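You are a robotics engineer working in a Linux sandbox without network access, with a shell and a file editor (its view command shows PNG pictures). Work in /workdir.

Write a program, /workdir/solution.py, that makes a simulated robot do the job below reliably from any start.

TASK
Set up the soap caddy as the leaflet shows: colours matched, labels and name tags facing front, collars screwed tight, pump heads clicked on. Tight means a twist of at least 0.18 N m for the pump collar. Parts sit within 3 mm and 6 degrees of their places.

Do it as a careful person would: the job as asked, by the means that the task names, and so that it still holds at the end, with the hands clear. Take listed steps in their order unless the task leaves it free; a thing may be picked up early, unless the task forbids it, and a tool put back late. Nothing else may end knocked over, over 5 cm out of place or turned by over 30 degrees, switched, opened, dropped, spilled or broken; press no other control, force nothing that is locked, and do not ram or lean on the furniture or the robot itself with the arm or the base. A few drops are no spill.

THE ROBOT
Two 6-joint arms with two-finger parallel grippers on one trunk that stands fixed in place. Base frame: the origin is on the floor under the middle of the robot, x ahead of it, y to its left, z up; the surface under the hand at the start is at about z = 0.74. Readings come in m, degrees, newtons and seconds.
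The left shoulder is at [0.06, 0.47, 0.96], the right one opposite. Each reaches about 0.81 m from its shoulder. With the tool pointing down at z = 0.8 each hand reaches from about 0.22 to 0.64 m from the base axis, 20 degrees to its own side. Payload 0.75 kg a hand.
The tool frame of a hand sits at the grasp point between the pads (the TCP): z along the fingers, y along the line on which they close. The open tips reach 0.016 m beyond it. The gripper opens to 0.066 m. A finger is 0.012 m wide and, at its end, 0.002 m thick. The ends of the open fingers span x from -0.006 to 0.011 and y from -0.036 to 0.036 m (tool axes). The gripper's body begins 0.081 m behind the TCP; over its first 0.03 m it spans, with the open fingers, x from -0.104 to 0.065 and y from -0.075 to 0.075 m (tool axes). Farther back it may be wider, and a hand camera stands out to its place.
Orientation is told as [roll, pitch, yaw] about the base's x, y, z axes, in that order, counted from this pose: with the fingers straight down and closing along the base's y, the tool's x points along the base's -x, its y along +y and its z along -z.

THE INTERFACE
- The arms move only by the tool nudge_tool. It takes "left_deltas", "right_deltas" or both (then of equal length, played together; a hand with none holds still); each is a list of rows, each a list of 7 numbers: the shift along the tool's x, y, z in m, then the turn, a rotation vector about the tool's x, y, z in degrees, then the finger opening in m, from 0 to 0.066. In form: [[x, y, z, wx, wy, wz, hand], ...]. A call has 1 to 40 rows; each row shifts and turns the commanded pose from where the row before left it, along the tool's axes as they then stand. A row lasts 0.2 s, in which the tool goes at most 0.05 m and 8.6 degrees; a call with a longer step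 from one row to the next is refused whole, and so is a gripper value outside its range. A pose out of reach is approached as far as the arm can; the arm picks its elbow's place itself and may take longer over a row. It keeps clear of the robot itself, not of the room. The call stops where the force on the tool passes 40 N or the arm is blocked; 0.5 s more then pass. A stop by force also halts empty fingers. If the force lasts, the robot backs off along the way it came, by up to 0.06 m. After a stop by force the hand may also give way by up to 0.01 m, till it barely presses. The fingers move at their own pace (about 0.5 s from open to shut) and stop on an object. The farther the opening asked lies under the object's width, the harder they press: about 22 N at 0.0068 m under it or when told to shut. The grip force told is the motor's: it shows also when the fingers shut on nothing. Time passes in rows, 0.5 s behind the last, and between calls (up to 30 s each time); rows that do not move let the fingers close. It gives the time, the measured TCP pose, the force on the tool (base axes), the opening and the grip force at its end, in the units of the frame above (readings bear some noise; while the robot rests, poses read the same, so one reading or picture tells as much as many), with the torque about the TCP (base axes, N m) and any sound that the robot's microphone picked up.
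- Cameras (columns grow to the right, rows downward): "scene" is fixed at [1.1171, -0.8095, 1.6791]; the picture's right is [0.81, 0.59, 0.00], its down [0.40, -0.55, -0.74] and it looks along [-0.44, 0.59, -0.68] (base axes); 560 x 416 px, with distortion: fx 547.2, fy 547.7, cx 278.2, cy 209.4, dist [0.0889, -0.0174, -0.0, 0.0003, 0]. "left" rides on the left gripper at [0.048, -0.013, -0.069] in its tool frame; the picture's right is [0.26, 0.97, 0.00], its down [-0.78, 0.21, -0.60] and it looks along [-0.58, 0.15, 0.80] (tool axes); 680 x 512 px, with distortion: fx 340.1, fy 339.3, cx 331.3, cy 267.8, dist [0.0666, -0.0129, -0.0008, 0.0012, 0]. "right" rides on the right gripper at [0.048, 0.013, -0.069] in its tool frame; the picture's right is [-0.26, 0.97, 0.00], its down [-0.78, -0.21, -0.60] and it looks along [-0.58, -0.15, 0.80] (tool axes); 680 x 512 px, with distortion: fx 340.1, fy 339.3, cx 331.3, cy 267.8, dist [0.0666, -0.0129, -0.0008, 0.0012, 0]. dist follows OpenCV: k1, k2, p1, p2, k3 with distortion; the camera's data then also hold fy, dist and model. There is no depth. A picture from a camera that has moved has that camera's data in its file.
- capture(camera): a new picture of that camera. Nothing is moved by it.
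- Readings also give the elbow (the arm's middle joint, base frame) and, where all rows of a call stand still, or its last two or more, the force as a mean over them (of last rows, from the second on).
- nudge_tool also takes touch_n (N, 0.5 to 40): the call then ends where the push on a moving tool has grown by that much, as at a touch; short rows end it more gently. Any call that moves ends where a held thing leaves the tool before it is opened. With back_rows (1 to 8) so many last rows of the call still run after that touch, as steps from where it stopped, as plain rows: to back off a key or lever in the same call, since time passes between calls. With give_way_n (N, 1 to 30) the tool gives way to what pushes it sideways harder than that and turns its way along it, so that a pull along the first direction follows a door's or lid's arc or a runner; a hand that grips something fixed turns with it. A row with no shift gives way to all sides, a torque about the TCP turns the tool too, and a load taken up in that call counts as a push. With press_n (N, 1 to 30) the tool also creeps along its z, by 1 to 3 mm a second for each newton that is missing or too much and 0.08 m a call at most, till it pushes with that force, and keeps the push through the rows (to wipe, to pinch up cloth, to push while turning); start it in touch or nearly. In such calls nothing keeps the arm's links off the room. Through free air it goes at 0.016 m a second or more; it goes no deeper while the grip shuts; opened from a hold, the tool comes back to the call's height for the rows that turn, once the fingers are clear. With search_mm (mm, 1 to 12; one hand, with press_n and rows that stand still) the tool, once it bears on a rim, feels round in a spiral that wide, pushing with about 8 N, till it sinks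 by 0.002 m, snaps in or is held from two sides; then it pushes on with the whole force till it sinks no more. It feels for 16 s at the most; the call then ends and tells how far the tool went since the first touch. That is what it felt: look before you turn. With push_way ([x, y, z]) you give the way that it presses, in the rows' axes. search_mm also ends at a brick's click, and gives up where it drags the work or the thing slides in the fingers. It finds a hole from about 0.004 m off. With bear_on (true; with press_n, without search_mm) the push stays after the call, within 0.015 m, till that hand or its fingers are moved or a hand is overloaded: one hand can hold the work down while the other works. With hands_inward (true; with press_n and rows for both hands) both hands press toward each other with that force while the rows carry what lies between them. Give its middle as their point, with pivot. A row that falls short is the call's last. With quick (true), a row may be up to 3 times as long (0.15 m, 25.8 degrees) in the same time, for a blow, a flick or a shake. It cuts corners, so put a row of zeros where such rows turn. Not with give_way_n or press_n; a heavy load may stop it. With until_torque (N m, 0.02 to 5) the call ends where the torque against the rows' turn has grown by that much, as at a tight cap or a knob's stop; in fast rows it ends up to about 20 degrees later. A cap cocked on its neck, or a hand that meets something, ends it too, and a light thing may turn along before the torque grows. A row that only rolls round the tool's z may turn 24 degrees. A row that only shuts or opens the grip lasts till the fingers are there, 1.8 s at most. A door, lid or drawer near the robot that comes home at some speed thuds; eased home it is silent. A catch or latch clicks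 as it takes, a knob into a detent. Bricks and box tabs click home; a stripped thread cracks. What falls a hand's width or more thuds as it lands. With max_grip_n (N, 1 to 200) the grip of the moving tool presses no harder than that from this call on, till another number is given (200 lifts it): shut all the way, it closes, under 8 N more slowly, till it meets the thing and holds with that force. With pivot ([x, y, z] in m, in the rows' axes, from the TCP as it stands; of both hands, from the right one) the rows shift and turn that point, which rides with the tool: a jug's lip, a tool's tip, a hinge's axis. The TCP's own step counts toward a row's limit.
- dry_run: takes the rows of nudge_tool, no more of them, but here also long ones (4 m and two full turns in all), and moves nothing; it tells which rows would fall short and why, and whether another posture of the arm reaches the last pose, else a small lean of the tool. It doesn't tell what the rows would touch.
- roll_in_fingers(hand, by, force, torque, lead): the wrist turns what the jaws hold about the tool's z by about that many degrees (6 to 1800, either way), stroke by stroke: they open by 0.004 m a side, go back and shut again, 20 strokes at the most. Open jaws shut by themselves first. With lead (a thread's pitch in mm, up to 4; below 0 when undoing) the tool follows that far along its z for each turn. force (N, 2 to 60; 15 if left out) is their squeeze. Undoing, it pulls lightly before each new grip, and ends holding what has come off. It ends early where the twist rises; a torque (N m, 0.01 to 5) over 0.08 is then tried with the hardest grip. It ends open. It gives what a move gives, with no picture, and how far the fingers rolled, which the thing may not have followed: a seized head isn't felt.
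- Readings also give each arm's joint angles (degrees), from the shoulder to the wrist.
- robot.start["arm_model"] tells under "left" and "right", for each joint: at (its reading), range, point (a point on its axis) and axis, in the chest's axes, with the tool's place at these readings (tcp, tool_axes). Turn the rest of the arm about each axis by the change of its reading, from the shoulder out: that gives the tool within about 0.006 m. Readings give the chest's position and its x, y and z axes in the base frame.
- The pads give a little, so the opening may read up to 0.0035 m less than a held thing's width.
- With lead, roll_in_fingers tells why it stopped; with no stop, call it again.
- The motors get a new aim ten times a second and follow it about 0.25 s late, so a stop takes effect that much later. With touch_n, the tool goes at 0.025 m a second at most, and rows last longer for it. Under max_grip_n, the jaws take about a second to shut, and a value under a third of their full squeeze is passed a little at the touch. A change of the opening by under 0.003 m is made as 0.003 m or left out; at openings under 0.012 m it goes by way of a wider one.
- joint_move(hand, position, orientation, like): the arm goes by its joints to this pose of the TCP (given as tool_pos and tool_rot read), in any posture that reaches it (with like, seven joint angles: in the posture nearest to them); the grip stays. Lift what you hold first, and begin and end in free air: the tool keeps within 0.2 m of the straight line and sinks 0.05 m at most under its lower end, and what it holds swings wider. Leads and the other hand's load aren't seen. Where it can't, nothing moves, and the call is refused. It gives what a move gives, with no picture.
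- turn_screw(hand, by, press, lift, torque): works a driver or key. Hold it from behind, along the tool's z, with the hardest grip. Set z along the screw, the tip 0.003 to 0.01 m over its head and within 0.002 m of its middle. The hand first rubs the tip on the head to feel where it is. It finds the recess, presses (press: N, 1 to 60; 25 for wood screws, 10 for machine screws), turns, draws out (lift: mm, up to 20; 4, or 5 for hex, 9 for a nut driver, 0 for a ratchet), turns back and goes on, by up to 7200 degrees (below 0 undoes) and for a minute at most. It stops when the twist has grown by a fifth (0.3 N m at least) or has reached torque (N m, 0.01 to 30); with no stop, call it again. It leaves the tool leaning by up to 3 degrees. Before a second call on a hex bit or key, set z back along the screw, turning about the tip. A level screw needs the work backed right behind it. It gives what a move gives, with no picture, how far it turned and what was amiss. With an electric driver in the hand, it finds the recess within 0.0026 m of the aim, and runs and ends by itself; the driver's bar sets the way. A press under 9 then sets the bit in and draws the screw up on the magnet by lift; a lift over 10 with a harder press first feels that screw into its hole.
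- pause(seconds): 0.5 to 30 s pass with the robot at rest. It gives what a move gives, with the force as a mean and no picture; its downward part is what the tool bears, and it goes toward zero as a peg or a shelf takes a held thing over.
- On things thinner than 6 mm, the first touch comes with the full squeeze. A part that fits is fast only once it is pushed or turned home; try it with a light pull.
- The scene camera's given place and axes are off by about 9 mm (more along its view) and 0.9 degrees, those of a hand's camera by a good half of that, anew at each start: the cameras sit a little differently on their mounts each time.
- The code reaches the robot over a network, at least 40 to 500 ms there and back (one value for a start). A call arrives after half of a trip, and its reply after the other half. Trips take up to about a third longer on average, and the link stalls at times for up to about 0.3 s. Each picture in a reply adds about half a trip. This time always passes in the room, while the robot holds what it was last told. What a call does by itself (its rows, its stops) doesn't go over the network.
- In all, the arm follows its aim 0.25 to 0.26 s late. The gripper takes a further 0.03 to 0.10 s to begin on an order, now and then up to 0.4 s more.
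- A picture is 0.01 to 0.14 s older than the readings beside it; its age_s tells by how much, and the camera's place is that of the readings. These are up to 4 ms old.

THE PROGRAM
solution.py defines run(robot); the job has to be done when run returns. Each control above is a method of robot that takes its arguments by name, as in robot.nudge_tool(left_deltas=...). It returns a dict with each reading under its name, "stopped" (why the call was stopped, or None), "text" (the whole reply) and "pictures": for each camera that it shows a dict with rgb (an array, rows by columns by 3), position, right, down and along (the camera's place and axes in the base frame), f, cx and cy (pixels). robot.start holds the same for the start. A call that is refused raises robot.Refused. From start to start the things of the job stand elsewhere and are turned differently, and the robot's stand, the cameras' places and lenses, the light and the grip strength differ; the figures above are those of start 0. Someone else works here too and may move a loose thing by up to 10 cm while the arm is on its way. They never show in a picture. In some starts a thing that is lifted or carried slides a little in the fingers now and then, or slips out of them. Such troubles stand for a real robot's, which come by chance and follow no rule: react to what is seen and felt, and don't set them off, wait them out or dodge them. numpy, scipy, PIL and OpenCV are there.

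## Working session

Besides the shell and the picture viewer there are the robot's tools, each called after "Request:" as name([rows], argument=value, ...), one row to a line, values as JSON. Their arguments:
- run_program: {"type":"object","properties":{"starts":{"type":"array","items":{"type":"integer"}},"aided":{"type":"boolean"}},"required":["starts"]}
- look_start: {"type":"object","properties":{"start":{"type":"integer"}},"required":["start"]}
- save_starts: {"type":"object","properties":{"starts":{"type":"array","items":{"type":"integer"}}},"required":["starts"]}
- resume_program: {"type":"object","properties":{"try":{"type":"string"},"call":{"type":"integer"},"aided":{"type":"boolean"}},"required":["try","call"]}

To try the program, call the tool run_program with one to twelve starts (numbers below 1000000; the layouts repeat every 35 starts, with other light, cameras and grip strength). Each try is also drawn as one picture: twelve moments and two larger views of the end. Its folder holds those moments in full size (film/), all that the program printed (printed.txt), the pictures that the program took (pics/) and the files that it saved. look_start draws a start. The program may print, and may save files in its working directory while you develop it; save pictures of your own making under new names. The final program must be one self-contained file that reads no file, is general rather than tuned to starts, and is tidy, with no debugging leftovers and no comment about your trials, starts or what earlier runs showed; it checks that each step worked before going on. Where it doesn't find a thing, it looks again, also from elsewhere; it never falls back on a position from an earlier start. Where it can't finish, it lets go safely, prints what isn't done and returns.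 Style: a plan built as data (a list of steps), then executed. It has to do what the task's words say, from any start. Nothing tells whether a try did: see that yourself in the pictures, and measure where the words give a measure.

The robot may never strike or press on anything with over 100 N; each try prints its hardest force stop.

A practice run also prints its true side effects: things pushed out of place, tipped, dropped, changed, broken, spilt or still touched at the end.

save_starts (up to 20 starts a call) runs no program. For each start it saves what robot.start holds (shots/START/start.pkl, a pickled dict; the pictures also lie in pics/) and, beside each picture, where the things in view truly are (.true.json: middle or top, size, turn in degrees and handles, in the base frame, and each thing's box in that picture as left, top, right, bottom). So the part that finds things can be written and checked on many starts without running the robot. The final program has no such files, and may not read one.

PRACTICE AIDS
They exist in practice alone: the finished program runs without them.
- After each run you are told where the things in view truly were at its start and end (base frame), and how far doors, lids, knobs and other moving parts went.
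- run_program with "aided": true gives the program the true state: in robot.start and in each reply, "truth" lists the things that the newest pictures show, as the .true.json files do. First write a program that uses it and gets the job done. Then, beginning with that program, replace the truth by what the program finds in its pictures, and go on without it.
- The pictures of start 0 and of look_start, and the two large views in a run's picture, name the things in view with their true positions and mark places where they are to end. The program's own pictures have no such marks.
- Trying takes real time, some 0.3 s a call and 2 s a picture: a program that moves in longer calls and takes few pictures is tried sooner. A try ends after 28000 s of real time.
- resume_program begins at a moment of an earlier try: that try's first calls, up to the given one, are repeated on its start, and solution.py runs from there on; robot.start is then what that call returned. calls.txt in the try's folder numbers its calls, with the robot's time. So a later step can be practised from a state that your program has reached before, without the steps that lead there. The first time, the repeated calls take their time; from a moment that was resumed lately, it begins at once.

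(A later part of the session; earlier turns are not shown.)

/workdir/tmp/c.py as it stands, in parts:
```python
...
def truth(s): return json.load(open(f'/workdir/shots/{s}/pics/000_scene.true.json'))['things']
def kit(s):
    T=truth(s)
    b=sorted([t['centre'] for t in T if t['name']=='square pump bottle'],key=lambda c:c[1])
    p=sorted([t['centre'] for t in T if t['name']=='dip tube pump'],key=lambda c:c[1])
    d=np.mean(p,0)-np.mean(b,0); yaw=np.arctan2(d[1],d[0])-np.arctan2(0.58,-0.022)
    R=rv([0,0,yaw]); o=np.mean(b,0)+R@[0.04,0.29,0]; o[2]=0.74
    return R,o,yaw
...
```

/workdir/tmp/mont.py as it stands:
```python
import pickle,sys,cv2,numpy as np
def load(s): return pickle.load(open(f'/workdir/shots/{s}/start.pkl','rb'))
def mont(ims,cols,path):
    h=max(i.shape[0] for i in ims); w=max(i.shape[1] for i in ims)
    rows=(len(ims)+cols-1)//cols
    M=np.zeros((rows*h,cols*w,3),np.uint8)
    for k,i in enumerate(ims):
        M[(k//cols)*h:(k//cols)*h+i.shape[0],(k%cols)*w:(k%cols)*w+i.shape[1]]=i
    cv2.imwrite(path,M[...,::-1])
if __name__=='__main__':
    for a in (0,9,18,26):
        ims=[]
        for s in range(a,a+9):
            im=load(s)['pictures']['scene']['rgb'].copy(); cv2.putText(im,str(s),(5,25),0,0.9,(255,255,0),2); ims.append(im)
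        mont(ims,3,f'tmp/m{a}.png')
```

View /workdir/tmp/a.png

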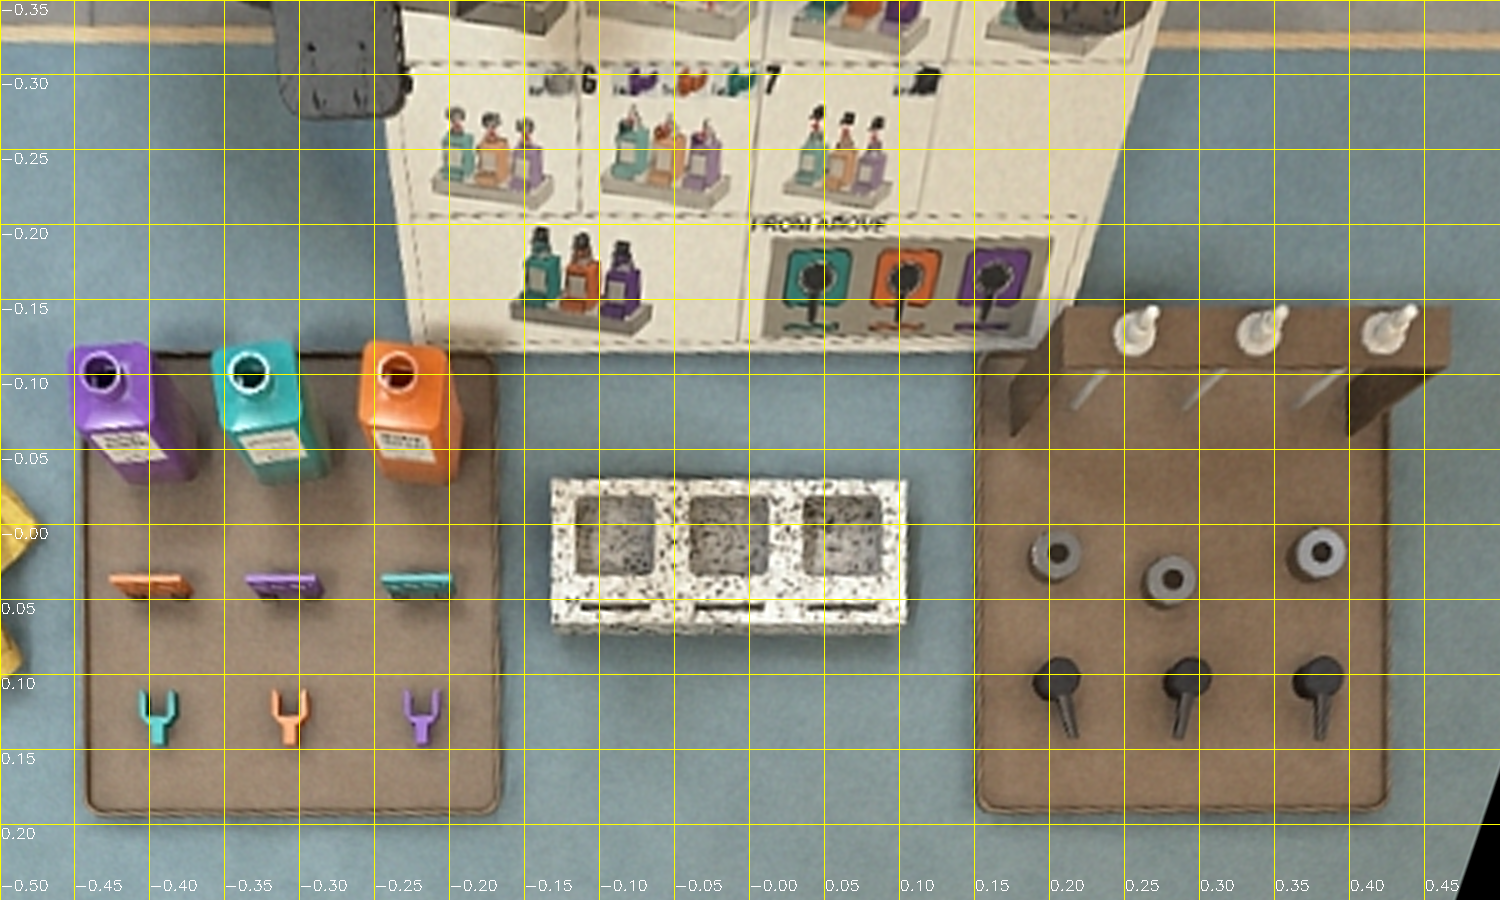

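```bash
cd /workdir; cat > tmp/t1.py <<'E'
from c import *
def rel(s):
    Rk,o,y=kit(s); T=truth(s); out=[]
    for t in T: out.append((t['name'],(np.array(t['centre'])-o)@Rk,t['yaw']-np.degrees(y),t['tilt']))
    return out
A=[rel(s) for s in range(35)]
for k in range(16):
    P=np.array([a[k][1] for a in A]); m=np.median(P,0); Y=np.array([a[k][2] for a in A]); my=np.median(Y)
    print(A[0][k][0],m,round(my,1),[(s,((P[s]-m)[:2]*1000).round().tolist(),round(Y[s]-my)) for s in range(35) if np.linalg.norm(P[s]-m)>0.002 or abs(Y[s]-my)>2], max(a[k][3] for a in A))
E
python3 tmp/t1.py
mkdir -p dev; cat > dev/base.py <<'E'
import numpy as np, pickle, time
from scipy.spatial.transform import Rotation as Rot
R0=np.diag([-1.,1,-1])
def rpy(r,p,y): return Rot.from_euler('xyz',[r,p,y],degrees=True).as_matrix()@R0
def rv(v): return Rot.from_rotvec(v).as_matrix()
def rot(ax,deg): return rv(np.eye(3)['xyz'.index(ax)]*np.radians(deg))
def lean(t,az,top):
    """tool leaning by t towards azimuth az (where the wrist is); camera on top or under"""
    R=rot('z',az-180)@rot('y',-t)@R0
    return R@rot('z',180) if top else R
L1,L2,LT=0.30594,0.3,0.1997
def ik(side,p,R):
    sg=1 if side=='right' else -1
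    w=np.array(p)-LT*R[:,2]-[0.06,-0.47*sg,0.96]
    th=np.arctan2(w[1],w[0]); h=np.hypot(w[0],w[1]); d=np.hypot(h,w[2])
    dd=min(d,L1+L2-1e-6)
    e1=np.arctan2(w[2],h)+np.arccos((L1*L1+dd*dd-L2*L2)/(2*L1*dd))
    e2=np.arctan2(w[2],h)-np.arccos((L2*L2+dd*dd-L1*L1)/(2*L2*dd))
    a=np.array([np.cos(e2)*np.cos(th),np.cos(e2)*np.sin(th),np.sin(e2)]); l=np.array([-np.sin(th),np.cos(th),0]); dn=np.cross(l,a)
    z=R[:,2]; q6=np.arccos(np.clip(z@a,-1,1)); q5=np.arctan2(z@l,z@dn)
    l2=rv(a*q5)@l; q7=np.arctan2(np.cross(l2,R[:,1])@z,l2@R[:,1])
    q2=78.69-np.degrees(e1)
    return np.array([sg*np.degrees(th),q2,0,90-q2-np.degrees(e2),sg*np.degrees(q5),np.degrees(q6),sg*np.degrees(q7)]),d
LOG=[]
class Arm:
    def __init__(s,robot,side):
        s.r=robot; s.side=side; s.upd(robot.start); s.cp=s.p.copy(); s.cR=s.R.copy(); s.w=0.066
    def upd(s,rep):
        s.rep=rep
        s.p=np.array(rep[s.side+'_tool_pos']); s.R=rpy(*rep[s.side+'_tool_rot'])
    def go(s,p=None,R=None,w=None,step=0.04,**kw):
        p=s.cp if p is None else np.array(p,float)
        R=s.cR if R is None else R
        if w is not None: s.w=w
        v=Rot.from_matrix(s.cR.T@R).as_rotvec()
        n=int(max(1,np.ceil(np.linalg.norm(p-s.cp)/step),np.ceil(np.degrees(np.linalg.norm(v))/8)))
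        rows=[];Rk=s.cR
        for k in range(n):
            rows.append([*(Rk.T@(p-s.cp)/n),*np.degrees(v/n),s.w]); Rk=Rk@rv(v/n)
        rep=s.r.nudge_tool(**{s.side+'_deltas':[[float(v) for v in r] for r in rows]},**kw)
        s.cp=p; s.cR=R; s.upd(rep)
        q,d=ik(s.side,p,R)
        print(s.side,'go',p.round(4),'err',((s.p-p)*1000).round(1),np.degrees(Rot.from_matrix(s.R@R.T).as_rotvec()).round(1),'F',rep[s.side+'_ft_force'],'w',rep[s.side+'_gripper_width'],rep[s.side+'_finger_force'],rep['stopped'],'q',rep[s.side+'_joint angles'],'ik',q.round(1).tolist(),round(d,3),'t',rep['time'])
        extra=[l for l in rep['text'].split('\n') if not l.startswith(('left_','right_','time','chest','right joints','left joints'))]
        if extra: print('   ',extra)
        if rep['stopped'] or np.linalg.norm(s.p-p)>0.025: s.cp=s.p.copy(); s.cR=s.R.copy()
        return rep
    def jump(s,p,R):
        o=Rot.from_matrix(R@R0).as_euler('xyz',degrees=True)
        q,d=ik(s.side,p,R)
        rep=s.r.joint_move(hand=s.side,position=[float(v) for v in p],orientation=[float(v) for v in o],like=[float(v) for v in q])
        s.cp=np.array(p,float); s.cR=R; s.upd(rep)
        print(s.side,'jump',s.cp.round(4),'err',((s.p-p)*1000).round(1),np.degrees(Rot.from_matrix(s.R@R.T).as_rotvec()).round(1),rep['stopped'],'q',rep[s.side+'_joint angles'],'ik',q.round(1).tolist(),round(d,3),'t',rep['time'])
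    def snap(s,name,cam=None):
        rep=s.r.capture(camera=cam or s.side)
        LOG.append((name,cam or s.side,rep,{k:v for k,v in s.rep.items() if k!='pictures'}))
        pickle.dump(LOG,open('log.pkl','wb'))
        return rep
E
cat > dev/e2.py <<'E'
def run(robot):
    # start 7: kit origin (0.4705,-0.0273)
    o=np.array([0.4705,-0.0273,0.74])
    R=Arm(robot,'right'); L=Arm(robot,'left')
    def g(A,p,Rm,name=None,j=False):
        p=o+p
        q,d=ik(A.side,p,Rm)
        if d>0.602 or q[1]>71 or abs(q[6])>175: print('SKIP',name,p,q.round(),d); return
        A.jump(p,Rm) if j else A.go(p,Rm)
        if name: A.snap(name)
    R.go(R.cp+[0,0,0.06]); L.go(L.cp+[0,0,0.06])
    g(L,[-0.02,0.33,0.32],lean(0,180,0))
    g(R,[0.0,-0.29,0.30],lean(0,180,0))
    g(R,[0.04,-0.29,0.25],lean(30,210,1),'rt_top',j=True)
    g(R,[0.10,-0.29,0.16],lean(30,210,1),'rt_top2')
    g(R,[0.137,-0.29,0.06],lean(35,210,1),'clip_top')
    g(R,[0.137,-0.29,0.03],lean(35,210,1),'clip_top2')
    g(R,[0.10,-0.29,0.2],lean(30,210,1))
    g(R,[0.04,-0.08,0.2],lean(35,215,1),'cad1')
    g(R,[0.04,-0.02,0.15],lean(40,215,1),'cad2')
    g(R,[0.04,-0.06,0.09],lean(35,215,1),'cad3')
    g(R,[0.04,-0.0,0.09],lean(40,215,1),'cad4')
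    g(R,[0.0,-0.07,0.2],lean(15,215,1),'cad5')
    g(R,[-0.02,-0.07,0.2],lean(0,180,1),'leaf1')
    g(R,[-0.06,-0.05,0.17],lean(0,180,1),'leaf2')
    g(R,[-0.06,-0.05,0.12],lean(0,180,1),'leaf3')
    g(R,[0.0,-0.12,0.22],lean(0,180,1))
    g(R,[0.02,-0.29,0.22],lean(0,180,1),'bot_front')
    g(R,[0.04,-0.29,0.12],lean(0,180,1),'bot_front2')
    g(R,[0.06,-0.29,0.07],lean(0,180,1),'tag_front')
    g(R,[0.04,-0.29,0.25],lean(0,180,1))
    g(R,[0.04,-0.29,0.25],lean(30,180,0),j=True)
    g(R,[0.06,-0.10,0.22],lean(30,180,0))
    g(R,[0.11,-0.09,0.12],lean(45,200,0),'pre_push')
    R.go(w=0.0)
    R.snap('shut')
    g(R,[0.10,-0.075,0.025],lean(40,200,0),'pre_push2')
    R.snap('scene0','scene')
    R.go(o+[0.055,-0.075,0.025],step=0.005,touch_n=25)
    R.snap('pushed'); R.snap('scene1','scene')
    R.go(o+[0.10,-0.075,0.025])
    g(R,[0.08,-0.10,0.2],lean(40,200,0))
    g(R,[0.04,-0.29,0.28],lean(20,180,0))
    g(L,[0.02,0.29,0.25],lean(0,180,1),'pump_front',j=True)
    g(L,[-0.01,0.29,0.16],lean(0,180,1),'pump_front2')
    g(L,[0.01,0.29,0.10],lean(0,180,1),'pump_front3')
    g(L,[0.02,0.29,0.25],lean(0,180,1))
    g(L,[0.12,0.29,0.2],lean(35,140,1),'lt_top')
    g(L,[0.14,0.29,0.06],lean(35,140,1),'head_top')
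    g(L,[0.12,0.29,0.2],lean(35,140,1))
    g(L,[0.10,0.25,0.2],lean(45,110,0),j=True)
    g(L,[0.10,0.245,0.045],lean(45,110,0),'head_side')
    g(L,[0.04,0.24,0.045],lean(45,90,0),'collar_side')
    g(L,[0.10,0.25,0.2],lean(45,110,0))
    g(L,[-0.06,0.40,0.25],lean(50,100,0))
    g(L,[-0.06,0.385,0.175],lean(55,100,0),'pump_side')
    g(L,[-0.06,0.40,0.25],lean(50,100,0))
E
cat dev/base.py dev/e2.py > solution.py
```

```text
square pump bottle [-0.04  -0.29   0.063] 98.1 [] 0
name tag [ 0.055 -0.205  0.022] 90.0 [] 0
dip tube pump [-0.062  0.218  0.079] 90.1 [] 0
lock clip [ 0.137 -0.375  0.01 ] 90.0 [] 0
square pump bottle [-0.04  -0.205  0.063] 84.1 [] 0
name tag [ 0.0551 -0.375   0.022 ] 90.0 [] 0
dip tube pump [-0.062  0.29   0.079] 90.1 [] 0
lock clip [ 0.137 -0.29   0.01 ] 90.0 [] 0
square pump bottle [-0.04  -0.375  0.063] 94.1 [] 0
name tag [ 0.055 -0.29   0.022] 90.0 [] 0
dip tube pump [-0.062  0.362  0.079] 90.1 [] 0
lock clip [ 0.137 -0.205  0.01 ] 90.0 [] 0
pump collar [0.035 0.205 0.012] 90.1 [] 0
press-on pump head [0.1282 0.2084 0.014 ] 105.1 [] 0
pump collar [0.035 0.29  0.012] 90.0 [(4, [16.0, -13.0], -201), (8, [18.0, 20.0], -27), (13, [17.0, -11.0], -19), (15, [-18.0, 13.0], -121), (17, [9.0, 16.0], -74), (19, [14.0, -9.0], -165), (20, [11.0, -7.0], -175), (31, [6.0, 20.0], -189)] 0
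press-on pump head [0.1282 0.2877 0.014 ] 80.1 [(0, [-17.0, 8.0], 2), (1, [-18.0, 2.0], -200), (9, [-18.0, 23.0], 54), (16, [-25.0, 25.0], 76), (21, [-34.0, 10.0], -175), (24, [-6.0, -13.0], 15), (26, [-24.0, 10.0], -5)] 0
```

Request:
run_program(starts=[7], aided=true)

```text
start 7: the program ran to its end; ended at 79 s after 74 calls; force stops 1, the hardest at 45 N; side effects: none; picture: runs/005_start7/film.png
truly, at the start (base frame, m): square pump bottle middle [0.429, -0.317, 0.803], turned 98.0 degrees; name tag middle [0.524, -0.232, 0.762], turned 90.0 degrees; dip tube pump middle [0.41, 0.191, 0.819], turned 90.0 degrees; lock clip middle [0.605, -0.403, 0.75], turned 90.0 degrees; square pump bottle middle [0.429, -0.232, 0.803], turned 84.0 degrees; name tag middle [0.523, -0.402, 0.762], turned 90.0 degrees; dip tube pump middle [0.41, 0.263, 0.819], turned 90.0 degrees; lock clip middle [0.606, -0.318, 0.75], turned 90.0 degrees; square pump bottle middle [0.428, -0.402, 0.803], turned 94.0 degrees; name tag middle [0.524, -0.317, 0.762], turned 90.0 degrees; dip tube pump middle [0.411, 0.335, 0.819], turned 90.0 degrees; lock clip middle [0.606, -0.233, 0.75], turned 90.0 degrees; pump collar middle [0.507, 0.178, 0.752], turned 90.0 degrees; press-on pump head middle [0.6, 0.181, 0.754], turned 105.0 degrees; pump collar middle [0.507, 0.263, 0.752], turned 90.0 degrees; press-on pump head middle [0.601, 0.26, 0.754], turned 80.0 degrees
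truly, at the end (base frame, m): square pump bottle middle [0.429, -0.317, 0.803], turned 98.0 degrees; name tag middle [0.524, -0.232, 0.762], turned 90.0 degrees; dip tube pump middle [0.41, 0.191, 0.819], turned 90.0 degrees; lock clip middle [0.605, -0.403, 0.75], turned 90.0 degrees; square pump bottle middle [0.429, -0.232, 0.803], turned 84.0 degrees; name tag middle [0.523, -0.402, 0.762], turned 90.0 degrees; dip tube pump middle [0.41, 0.263, 0.819], turned 90.0 degrees; lock clip middle [0.606, -0.318, 0.75], turned 90.0 degrees; square pump bottle middle [0.426, -0.402, 0.803], turned 92.0 degrees; name tag middle [0.524, -0.317, 0.762], turned 90.0 degrees; dip tube pump middle [0.411, 0.335, 0.819], turned 90.0 degrees; lock clip middle [0.606, -0.233, 0.75], turned 90.0 degrees; pump collar middle [0.507, 0.178, 0.752], turned 90.0 degrees; press-on pump head middle [0.6, 0.181, 0.754], turned 105.0 degrees; pump collar middle [0.507, 0.263, 0.752], turned 90.0 degrees; press-on pump head middle [0.601, 0.26, 0.754], turned 80.0 degrees
 147.9] [ 7.5 19.3 21.2] F [4.6, -2.0, -0.3] w 0.0659 0.1 None q [23.1, 24.2, 0.0, 79.0, 1.6, 62.0, -175.2] ik [16.1, 41.3, 0.0, 86.0, 34.9, 24.0, 127.5] 0.482 t 64.4
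    ['left hand out of reach, approached as far as the arm can: row 1 (row 1: joint 6 at its end (1 is at the shoulder); short by 0.029 m and 6.0 degrees)', 'stops so far: 1, the hardest at 45 N']
left go [0.5905 0.2627 0.94  ] err [-52.2  -1.1   6.2] [ 7.5 18.5 21.1] F [6.5, -2.4, 0.0] w 0.0659 0.1 None q [23.1, 24.1, 0.0, 79.6, 1.3, 60.8, -175.3] ik [16.8, 24.9, 0.0, 85.2, 21.0, 39.0, 144.0] 0.484 t 65.8
    ['left hand out of reach, approached as far as the arm can: row 1 (row 1: joint 6 at its end (1 is at the shoulder); short by 0.012 m and 7.0 degrees)', 'stops so far: 1, the hardest at 45 N']
left jump [0.5705 0.2227 0.94  ] err [-2.  -0.1 -5.8] [ 0.8  0.4 -0.5] None q [14.1, 29.5, 0.0, 82.9, 48.3, 51.1, -82.4] ik [13.9, 29.0, 0.0, 82.9, 49.1, 50.9, -82.5] 0.491 t 67.9
left go [0.5705 0.2177 0.785 ] err [-2.  2. -3.] [ 0.6  0.4 -0.3] F [0.1, 0.0, 1.4] w 0.0659 0.1 None q [14.4, 45.5, 0.0, 87.0, 65.4, 39.5, -106.0] ik [14.5, 45.3, 0.0, 87.0, 66.5, 39.4, -106.4] 0.479 t 69.5
    ['stops so far: 1, the hardest at 45 N']
left go [0.5105 0.2127 0.785 ] err [ -5.3   1.8 -16.2] [ 0.7  1.9 -0. ] F [3.8, -1.3, -2.6] w 0.0659 0.0 None q [14.4, 45.6, 0.0, 90.3, 60.4, 51.8, -117.6] ik [14.5, 43.6, 0.0, 90.6, 60.8, 51.7, -117.9] 0.466 t 71.4
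    ['stops so far: 1, the hardest at 45 N']
left go [0.5705 0.2227 0.94  ] err [ -5.8   2.2 -24.2] [0.7 2.5 0.2] F [1.3, -0.4, -2.5] w 0.0659 0.0 None q [13.9, 30.7, 0.0, 84.4, 49.3, 50.4, -82.8] ik [13.9, 29.0, 0.0, 82.9, 49.1, 50.9, -82.5] 0.491 t 73.6
    ['stops so far: 1, the hardest at 45 N']
left go [0.4105 0.3727 0.99  ] err [-0.2  0.2 -7.3] [-0.   1.2  0.2] F [3.3, 0.4, -0.9] w 0.0659 0.0 None q [-9.3, 1.7, 0.0, 117.5, 53.5, 71.7, -111.6] ik [-9.4, 0.7, 0.0, 117.4, 53.7, 72.0, -111.8] 0.365 t 75.7
    ['stops so far: 1, the hardest at 45 N']
left go [0.4105 0.3577 0.915 ] err [-2.   1.8 -0.4] [ 0.5  0.4 -0.4] F [0.0, 0.8, 0.8] w 0.0659 0.1 None q [-8.8, 10.8, 0.0, 124.4, 63.5, 65.2, -128.7] ik [-8.6, 10.8, 0.0, 124.6, 64.6, 65.0, -129.3] 0.333 t 76.9
    ['stops so far: 1, the hardest at 45 N']
left go [0.4105 0.3727 0.99  ] err [ -2.9   0.1 -12. ] [-0.5  1.9 -0. ] F [-0.7, 0.2, -1.4] w 0.0659 0.1 None q [-9.5, 2.1, 0.0, 118.2, 53.8, 71.8, -112.3] ik [-9.4, 0.7, 0.0, 117.4, 53.7, 72.0, -111.8] 0.365 t 78.5
    ['stops so far: 1, the hardest at 45 N']
```

```bash
cd /workdir; cut -c1-260 runs/005_start7/printed.txt | grep -v "^    \['stops so far" | sed 's/ik \[.*//' | head -48;  python3 -c "
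import sys; sys.path.insert(0,'tmp')
from mont import *
L=pickle.load(open('runs/005_start7/log.pkl','rb'))
d={n:r['pictures'][s]['rgb'] for n,s,r,_ in L}
print(list(d))
mont([d[k] for k in ['rt_top2','clip_top2','cad2','cad4','leaf2','leaf3']],3,'tmp/a.png')
mont([d[k] for k in ['bot_front2','tag_front','pre_push2','pushed','scene0','scene1']],3,'tmp/b.png')
"
```

```text
right go [ 0.3639 -0.2048  1.0742] err [ 0.3  0.3 -1.2] [-0.2  0.1  0. ] F [-1.9, -1.5, -2.5] w 0.0659 0.0 None q [41.2, 9.6, 0.0, 75.3, -0.1, 96.2, 41.0] 
left go [0.3349 0.1102 1.0865] err [-0.6  1.2 -1.2] [0. 0. 0.] F [-3.2, 3.8, -3.2] w 0.0659 0.0 None q [52.6, 20.8, 0.0, 56.6, 0.1, 103.6, 52.4] 
left go [0.4505 0.3027 1.06  ] err [ 0.4 -0.7 -4.9] [0.1 0.6 0.3] F [5.0, -2.1, 1.7] w 0.0659 0.0 None q [23.2, 13.6, 0.0, 73.1, 0.2, 93.9, 23.5] 
right go [ 0.4705 -0.3173  1.04  ] err [-1.3 -1.1  1.8] [ 0.   0.4 -0.2] F [-4.4, -1.8, -0.5] w 0.0659 0.0 None q [20.3, 15.6, 0.0, 72.8, 0.1, 92.1, 20.5] 
right jump [ 0.5105 -0.3173  0.99  ] err [ -1.2   0.4 -13.6] [-0.6  1.6  0.7] None q [15.8, 7.7, 0.0, 101.2, 10.4, 44.2, 159.4] 
right go [ 0.5705 -0.3173  0.9   ] err [ -6.7  -2.1 -10.5] [-0.7  1.3  0.2] F [-5.3, -0.6, -0.1] w 0.0659 0.1 None q [13.6, 23.1, 0.0, 96.4, 14.4, 33.8, 153.3] 
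right go [ 0.6075 -0.3173  0.8   ] err [ 7.4  4.7 21.6] [-0.2 -2.5  1.2] F [2.7, 0.6, 26.5] w 0.0659 0.0 None q [12.4, 36.2, 0.0, 92.1, 33.2, 18.7, 132.1] 
right go [ 0.6075 -0.3173  0.77  ] err [19.6  8.3 56. ] [-0.7 -6.   2.6] F [5.2, 0.5, 2.9] w 0.0659 0.1 stopped in row 1 (right hand): the force on the tool passed its limit at 45 N (the readings are from after the stop); the commanded pose is now the measured
right go [ 0.5705 -0.3173  0.94  ] err [-3.1 -2.4 -9. ] [ 0.   1.4 -0.5] F [-0.3, 0.5, -1.9] w 0.0659 0.0 None q [13.4, 20.2, 0.0, 92.4, 12.8, 40.4, 156.3] 
right go [ 0.5105 -0.1073  0.94  ] err [ 17.2 -72.4   1.7] [-1.1  1.8 -0.6] F [-3.2, -3.1, 0.8] w 0.0659 0.1 None q [31.1, 20.9, 0.0, 90.5, 3.2, 35.7, 174.7] 
    ['right hand out of reach, approached as far as the arm can: row 5 (row 5: joint 6 at its end (1 is at the shoulder); short by 0.038 m and 1.0 degrees)', 'stops so far: 1, the hardest at 45 N']
right go [ 0.5105 -0.0473  0.89  ] err [  17.7 -125.1   47.3] [-3.6  5.4 -0.2] F [-3.2, -1.7, 0.9] w 0.0659 0.1 None q [31.7, 21.8, 0.0, 90.3, 3.4, 34.5, 174.7] 
    ['right hand out of reach, approached as far as the arm can: row 1 (row 1: joint 6 at its end (1 is at the shoulder); short by 0.025 m and 1.0 degrees)', 'stops so far: 1, the hardest at 45 N']
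right go [ 0.5105 -0.0873  0.83  ] err [ 17.6 -71.8  91.2] [-0.2  1.2  0.7] F [-1.5, -1.4, 1.2] w 0.0659 0.0 None q [32.9, 24.1, 0.0, 90.0, 3.8, 32.0, 174.6] 
    ['right hand out of reach, approached as far as the arm can: row 1 (row 1: joint 6 at its end (1 is at the shoulder); short by 0.013 m and 1.0 degrees)', 'stops so far: 1, the hardest at 45 N']
right go [ 0.5105 -0.0273  0.83  ] err [  16.4 -122.8   82.2] [-2.8  5.2  1.3] F [-4.1, -2.8, 0.0] w 0.0659 0.1 None q [33.7, 25.5, 0.0, 89.7, 4.1, 30.8, 174.6] 
    ['right hand out of reach, approached as far as the arm can: row 1 (row 1: joint 6 at its end (1 is at the shoulder); short by 0.021 m and 1.0 degrees)', 'stops so far: 1, the hardest at 45 N']
right go [ 0.4705 -0.0973  0.94  ] err [ 52.3 -49.1 -24.6] [ 11.5 -13.5   1.4] F [-4.4, -2.8, -1.0] w 0.0659 0.1 None q [34.0, 25.5, 0.0, 88.4, 4.7, 33.7, 174.7] 
    ['right hand out of reach, approached as far as the arm can: row 1 (row 1: joint 6 at its end (1 is at the shoulder); short by 0.021 m and 4.0 degrees)', 'stops so far: 1, the hardest at 45 N']
right go [ 0.4505 -0.0973  0.94  ] err [ 71.6 -47.7 -24.3] [ 12.4 -30.8  34.7] F [-4.2, -2.1, -0.1] w 0.0659 0.0 None q [34.0, 25.5, 0.0, 88.3, 5.5, 33.7, 174.7] 
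    ['right hand out of reach, approached as far as the arm can: row 1 (row 1: joint 6 at its end (1 is at the shoulder); short by 0.013 m and 6.0 degrees)', 'stops so far: 1, the hardest at 45 N']
right go [ 0.4105 -0.0773  0.91  ] err [110.6 -68.2   5.8] [ 12.2 -29.9  34.7] F [-3.7, -3.7, -0.5] w 0.0659 0.0 None q [34.0, 25.6, 0.0, 87.8, 5.4, 35.0, 174.7] 
    ['right hand out of reach, approached as far as the arm can: row 1 (row 1: joint 6 at its end (1 is at the shoulder); short by 0.018 m and 6.0 degrees)', 'stops so far: 1, the hardest at 45 N']
right go [ 0.4105 -0.0773  0.86  ] err [110.5 -68.2  55.8] [ 12.2 -29.8  34.7] F [-0.5, -1.7, 0.1] w 0.0659 0.0 None q [34.0, 25.7, 0.0, 87.7, 5.4, 35.1, 174.7] 
    ['right hand out of reach, approached as far as the arm can: row 1 (row 1: joint 6 at its end (1 is at the shoulder); short by 0.022 m and 8.0 degrees)', 'stops so far: 1, the hardest at 45 N']
right go [ 0.4705 -0.1473  0.96  ] err [ 47.8   1.6 -44.7] [ 12.4 -28.8  34.5] F [-3.5, -1.9, -0.5] w 0.0659 0.1 None q [34.1, 25.7, 0.0, 87.5, 5.9, 36.3, 174.8] 
    ['right hand out of reach, approached as far as the arm can: row 1 (row 1: joint 6 at its end (1 is at the shoulder); short by 0.011 m and 7.0 degrees)', 'stops so far: 1, the hardest at 45 N']
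right go [ 0.4905 -0.3173  0.96  ] err [ 29.6 160.3 -47.2] [ 12.5 -26.9  32.7] F [1.7, 0.9, -0.6] w 0.0659 0.1 None q [32.7, 25.7, 0.0, 87.3, 7.1, 38.2, 174.9] 
    ['right hand out of reach, approached as far as the arm can: row 1 (row 1: joint 6 at its end (1 is at the shoulder); short by 0.018 m and 6.0 degrees)', 'stops so far: 1, the hardest at 45 N']
right go [ 0.5105 -0.3173  0.86  ] err [ 10.5 151.4  50. ] [ 12.5 -25.5  31.2] F [2.8, 2.9, -0.8] w 0.0659 0.1 None q [31.6, 25.7, 0.0, 87.5, 7.8, 39.3, 174.9] 
    ['right hand out of reach, approached as far as the arm can: row 1 (row 1: joint 6 at its end (1 is at the shoulder); short by 0.017 m and 5.0 degrees)', 'stops so far: 1, the hardest at 45 N']
right go [ 0.5305 -0.3173  0.81  ] err [ -9.1 141.5  96.6] [ 12.2 -24.1  30.2] F [1.3, 0.1, -0.8] w 0.0659 0.1 None q [30.6, 25.7, 0.0, 87.8, 8.0, 40.5, 175.0] 
    ['right hand out of reach, approached as far as the arm can: row 1 (row 1: joint 6 at its end (1 is at the shoulder); short by 0.018 m and 5.0 degrees)', 'stops so far: 1, the hardest at 45 N']
right go [ 0.5105 -0.3173  0.99  ] err [ 10.3 131.  -86.2] [ 12.1 -22.2  28.9] F [2.4, 2.0, -2.1] w 0.0659 0.3 None q [29.5, 25.7, 0.0, 87.8, 8.6, 42.4, 175.0] 
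    ['right hand out of reach, approached as far as the arm can: row 1 (row 1: joint 6 at its end (1 is at the shoulder); short by 0.017 m and 5.0 degrees)', 'stops so far: 1, the hardest at 45 N']
right jump [ 0.5105 -0.3173  0.99  ] err [ -0.4   2.  -13.9] [-0.4  1.7 -0. ] None q [23.7, 8.6, 0.0, 100.0, -15.7, 46.4, 31.9] 
right go [ 0.5305 -0.1273  0.96  ] err [-4.1 -0.1 -8.5] [-0.6  1.3  0.3] F [-3.8, -4.1, -0.1] w 0.0659 0.1 None q [42.9, 32.3, 0.0, 68.2, -22.5, 59.9, 50.4] 
right go [ 0.5805 -0.1173  0.86  ] err [-2.4 -0.7 -5.4] [-0.4  0.8 -0.5] F [0.0, 0.7, 1.0] w 0.0659 0.1 None q [38.3, 39.5, 0.0, 81.8, -39.4, 20.6, 51.2] 
right go [ 0.5805 -0.1173  0.86  ] err [-2.4 -0.6 -7. ] [-0.4  0.5 -0.2] F [0.9, 0.2, 1.5] w 0.0 20.9 None q [38.3, 39.6, 0.0, 82.1, -40.5, 20.1, 52.0] 
right go [ 0.5705 -0.1023  0.765 ] err [ 4.9 -7.3  5.3] [ 0.2 -0.4 -1.1] F [-1.3, -3.9, 12.6] w 0.0 20.7 None q [39.0, 50.2, 0.0, 77.6, -43.8, 18.7, 57.9] 
right go [ 0.5255 -0.1023  0.765 ] err [ 24.6 -17.4   9.9] [ 1.1 -1.  -3.1] F [12.4, 3.7, 6.5] w 0.0 20.6 None q [40.4, 45.8, 0.0, 86.5, -60.0, 17.1, 77.4] 
right go [ 0.5705 -0.1023  0.765 ] err [-5.4 -2.8 -1.3] [-0.8  0.3  0.3] F [0.7, -3.7, 8.0] w 0.0 21.2 None q [40.6, 50.4, 0.0, 78.9, -51.5, 19.3, 68.0] 
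right go [ 0.5505 -0.1273  0.94  ] err [-25.1  17.9 -35.9] [-2.8  2.7  3.4] F [1.7, 1.0, -1.8] w 0.0 21.0 None q [41.8, 30.4, 0.0, 84.0, -22.5, 33.0, 33.2] 
right go [ 0.5105 -0.3173  1.02  ] err [-1.3 -0.7 -0.6] [ 0.8  0.3 -0.1] F [0.6, -0.5, -2.2] w 0.0 21.3 None q [21.4, 10.3, 0.0, 86.7, -7.1, 64.4, 23.7] 
left jump [0.4905 0.2627 0.99  ] err [-2.2  2.5 -6.7] [0.5 1.1 0.4] None q [25.5, 24.8, 0.0, 69.8, 0.0, 86.6, -154.1] 
left go [0.4605 0.2627 0.9   ] err [ -2.    0.5 -11.6] [0.8 1.7 0.1] F [4.7, -1.6, -0.7] w 0.0659 0.0 None q [27.4, 24.8, 0.0, 88.6, 0.1, 68.4, -152.6] 
left go [0.4805 0.2627 0.84  ] err [-5.9  2.2 -4. ] [0.5 1.2 0.3] F [-3.8, 1.9, 0.1] w 0.0659 0.1 None q [26.3, 31.3, 0.0, 88.6, 0.1, 61.3, -153.5] 
left go [0.4905 0.2627 0.99  ] err [ -2.5   0.7 -19.9] [1.  2.1 0.2] F [0.9, -1.1, -1.7] w 0.0659 0.0 None q [25.8, 26.0, 0.0, 70.4, 0.0, 85.9, -154.1] 
['rt_top', 'rt_top2', 'clip_top', 'clip_top2', 'cad1', 'cad2', 'cad3', 'cad4', 'cad5', 'leaf1', 'leaf2', 'leaf3', 'bot_front', 'bot_front2', 'tag_front', 'pre_push', 'shut', 'pre_push2', 'scene0', 'pushed', 'scene1', 'pump_front', 'pump_front2', 'pump_front3', 'lt_top', 'head_top', 'head_side', 'collar_side', 'pump_side']
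```

View /workdir/tmp/a.png

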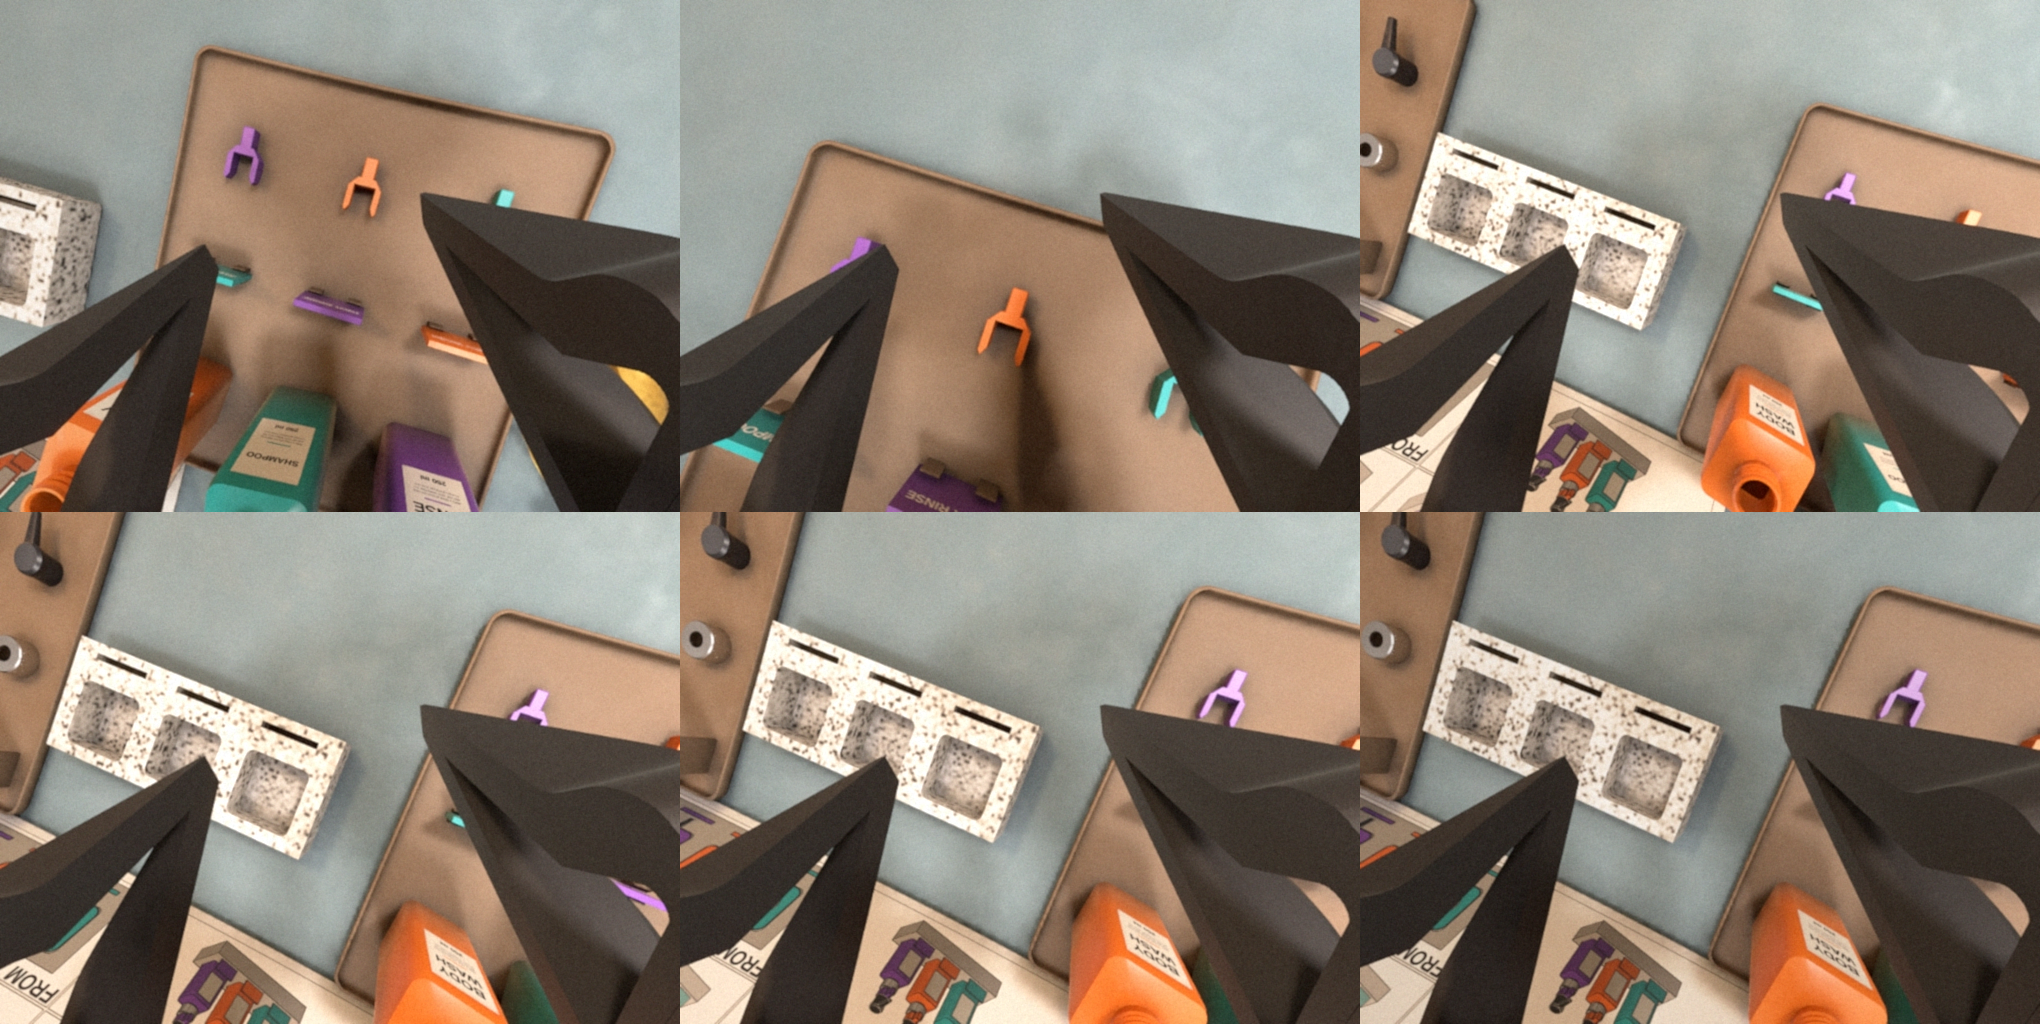

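View /workdir/tmp/b.png

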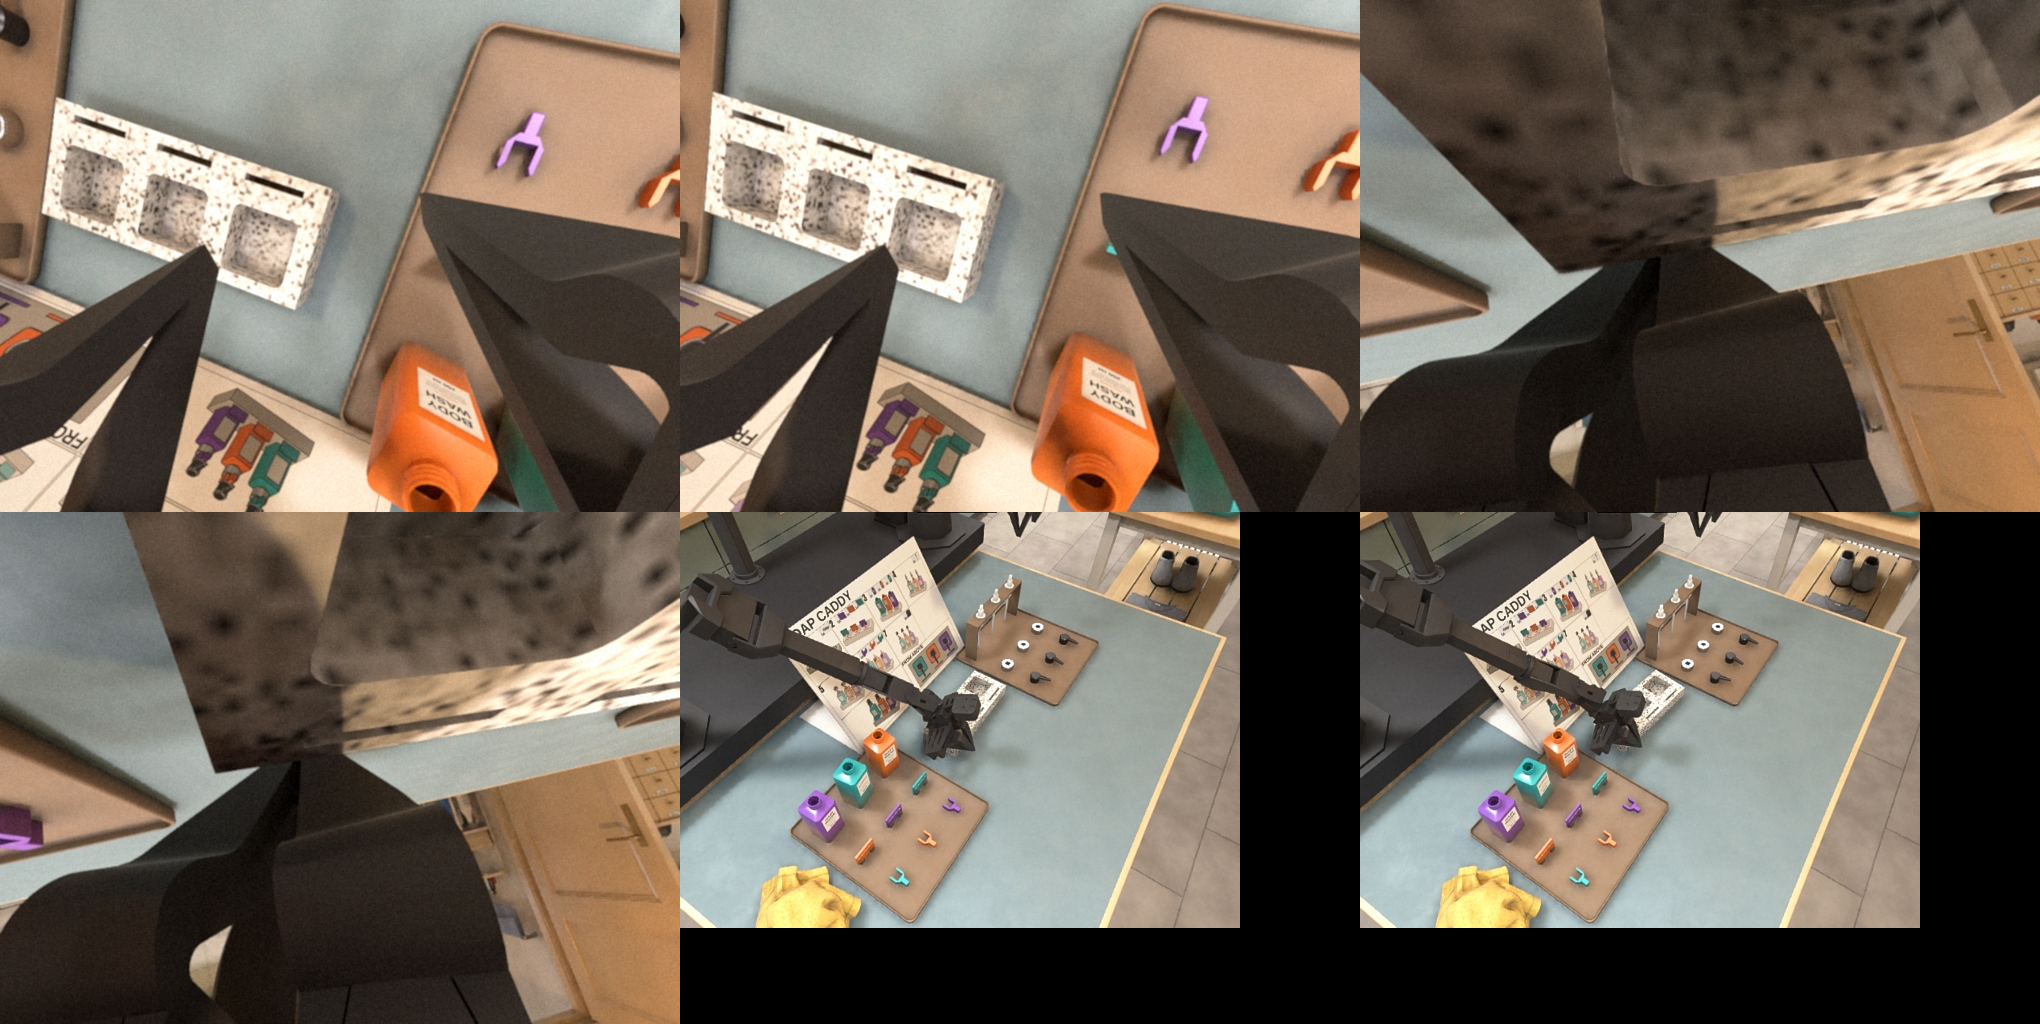

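```bash
cd /workdir; python3 -c "
import sys; sys.path.insert(0,'tmp')
from mont import *
L=pickle.load(open('runs/005_start7/log.pkl','rb'))
d={n:r['pictures'][s]['rgb'] for n,s,r,_ in L}
mont([d[k] for k in ['pump_front2','pump_front3','head_side','collar_side','pump_side']]+[cv2.resize(np.hstack([d[k][140:240,230:350] for k in ('scene0','scene1')]),None,fx=2.8,fy=2.8)],3,'tmp/a.png')
"
```

```text
(no output)
```

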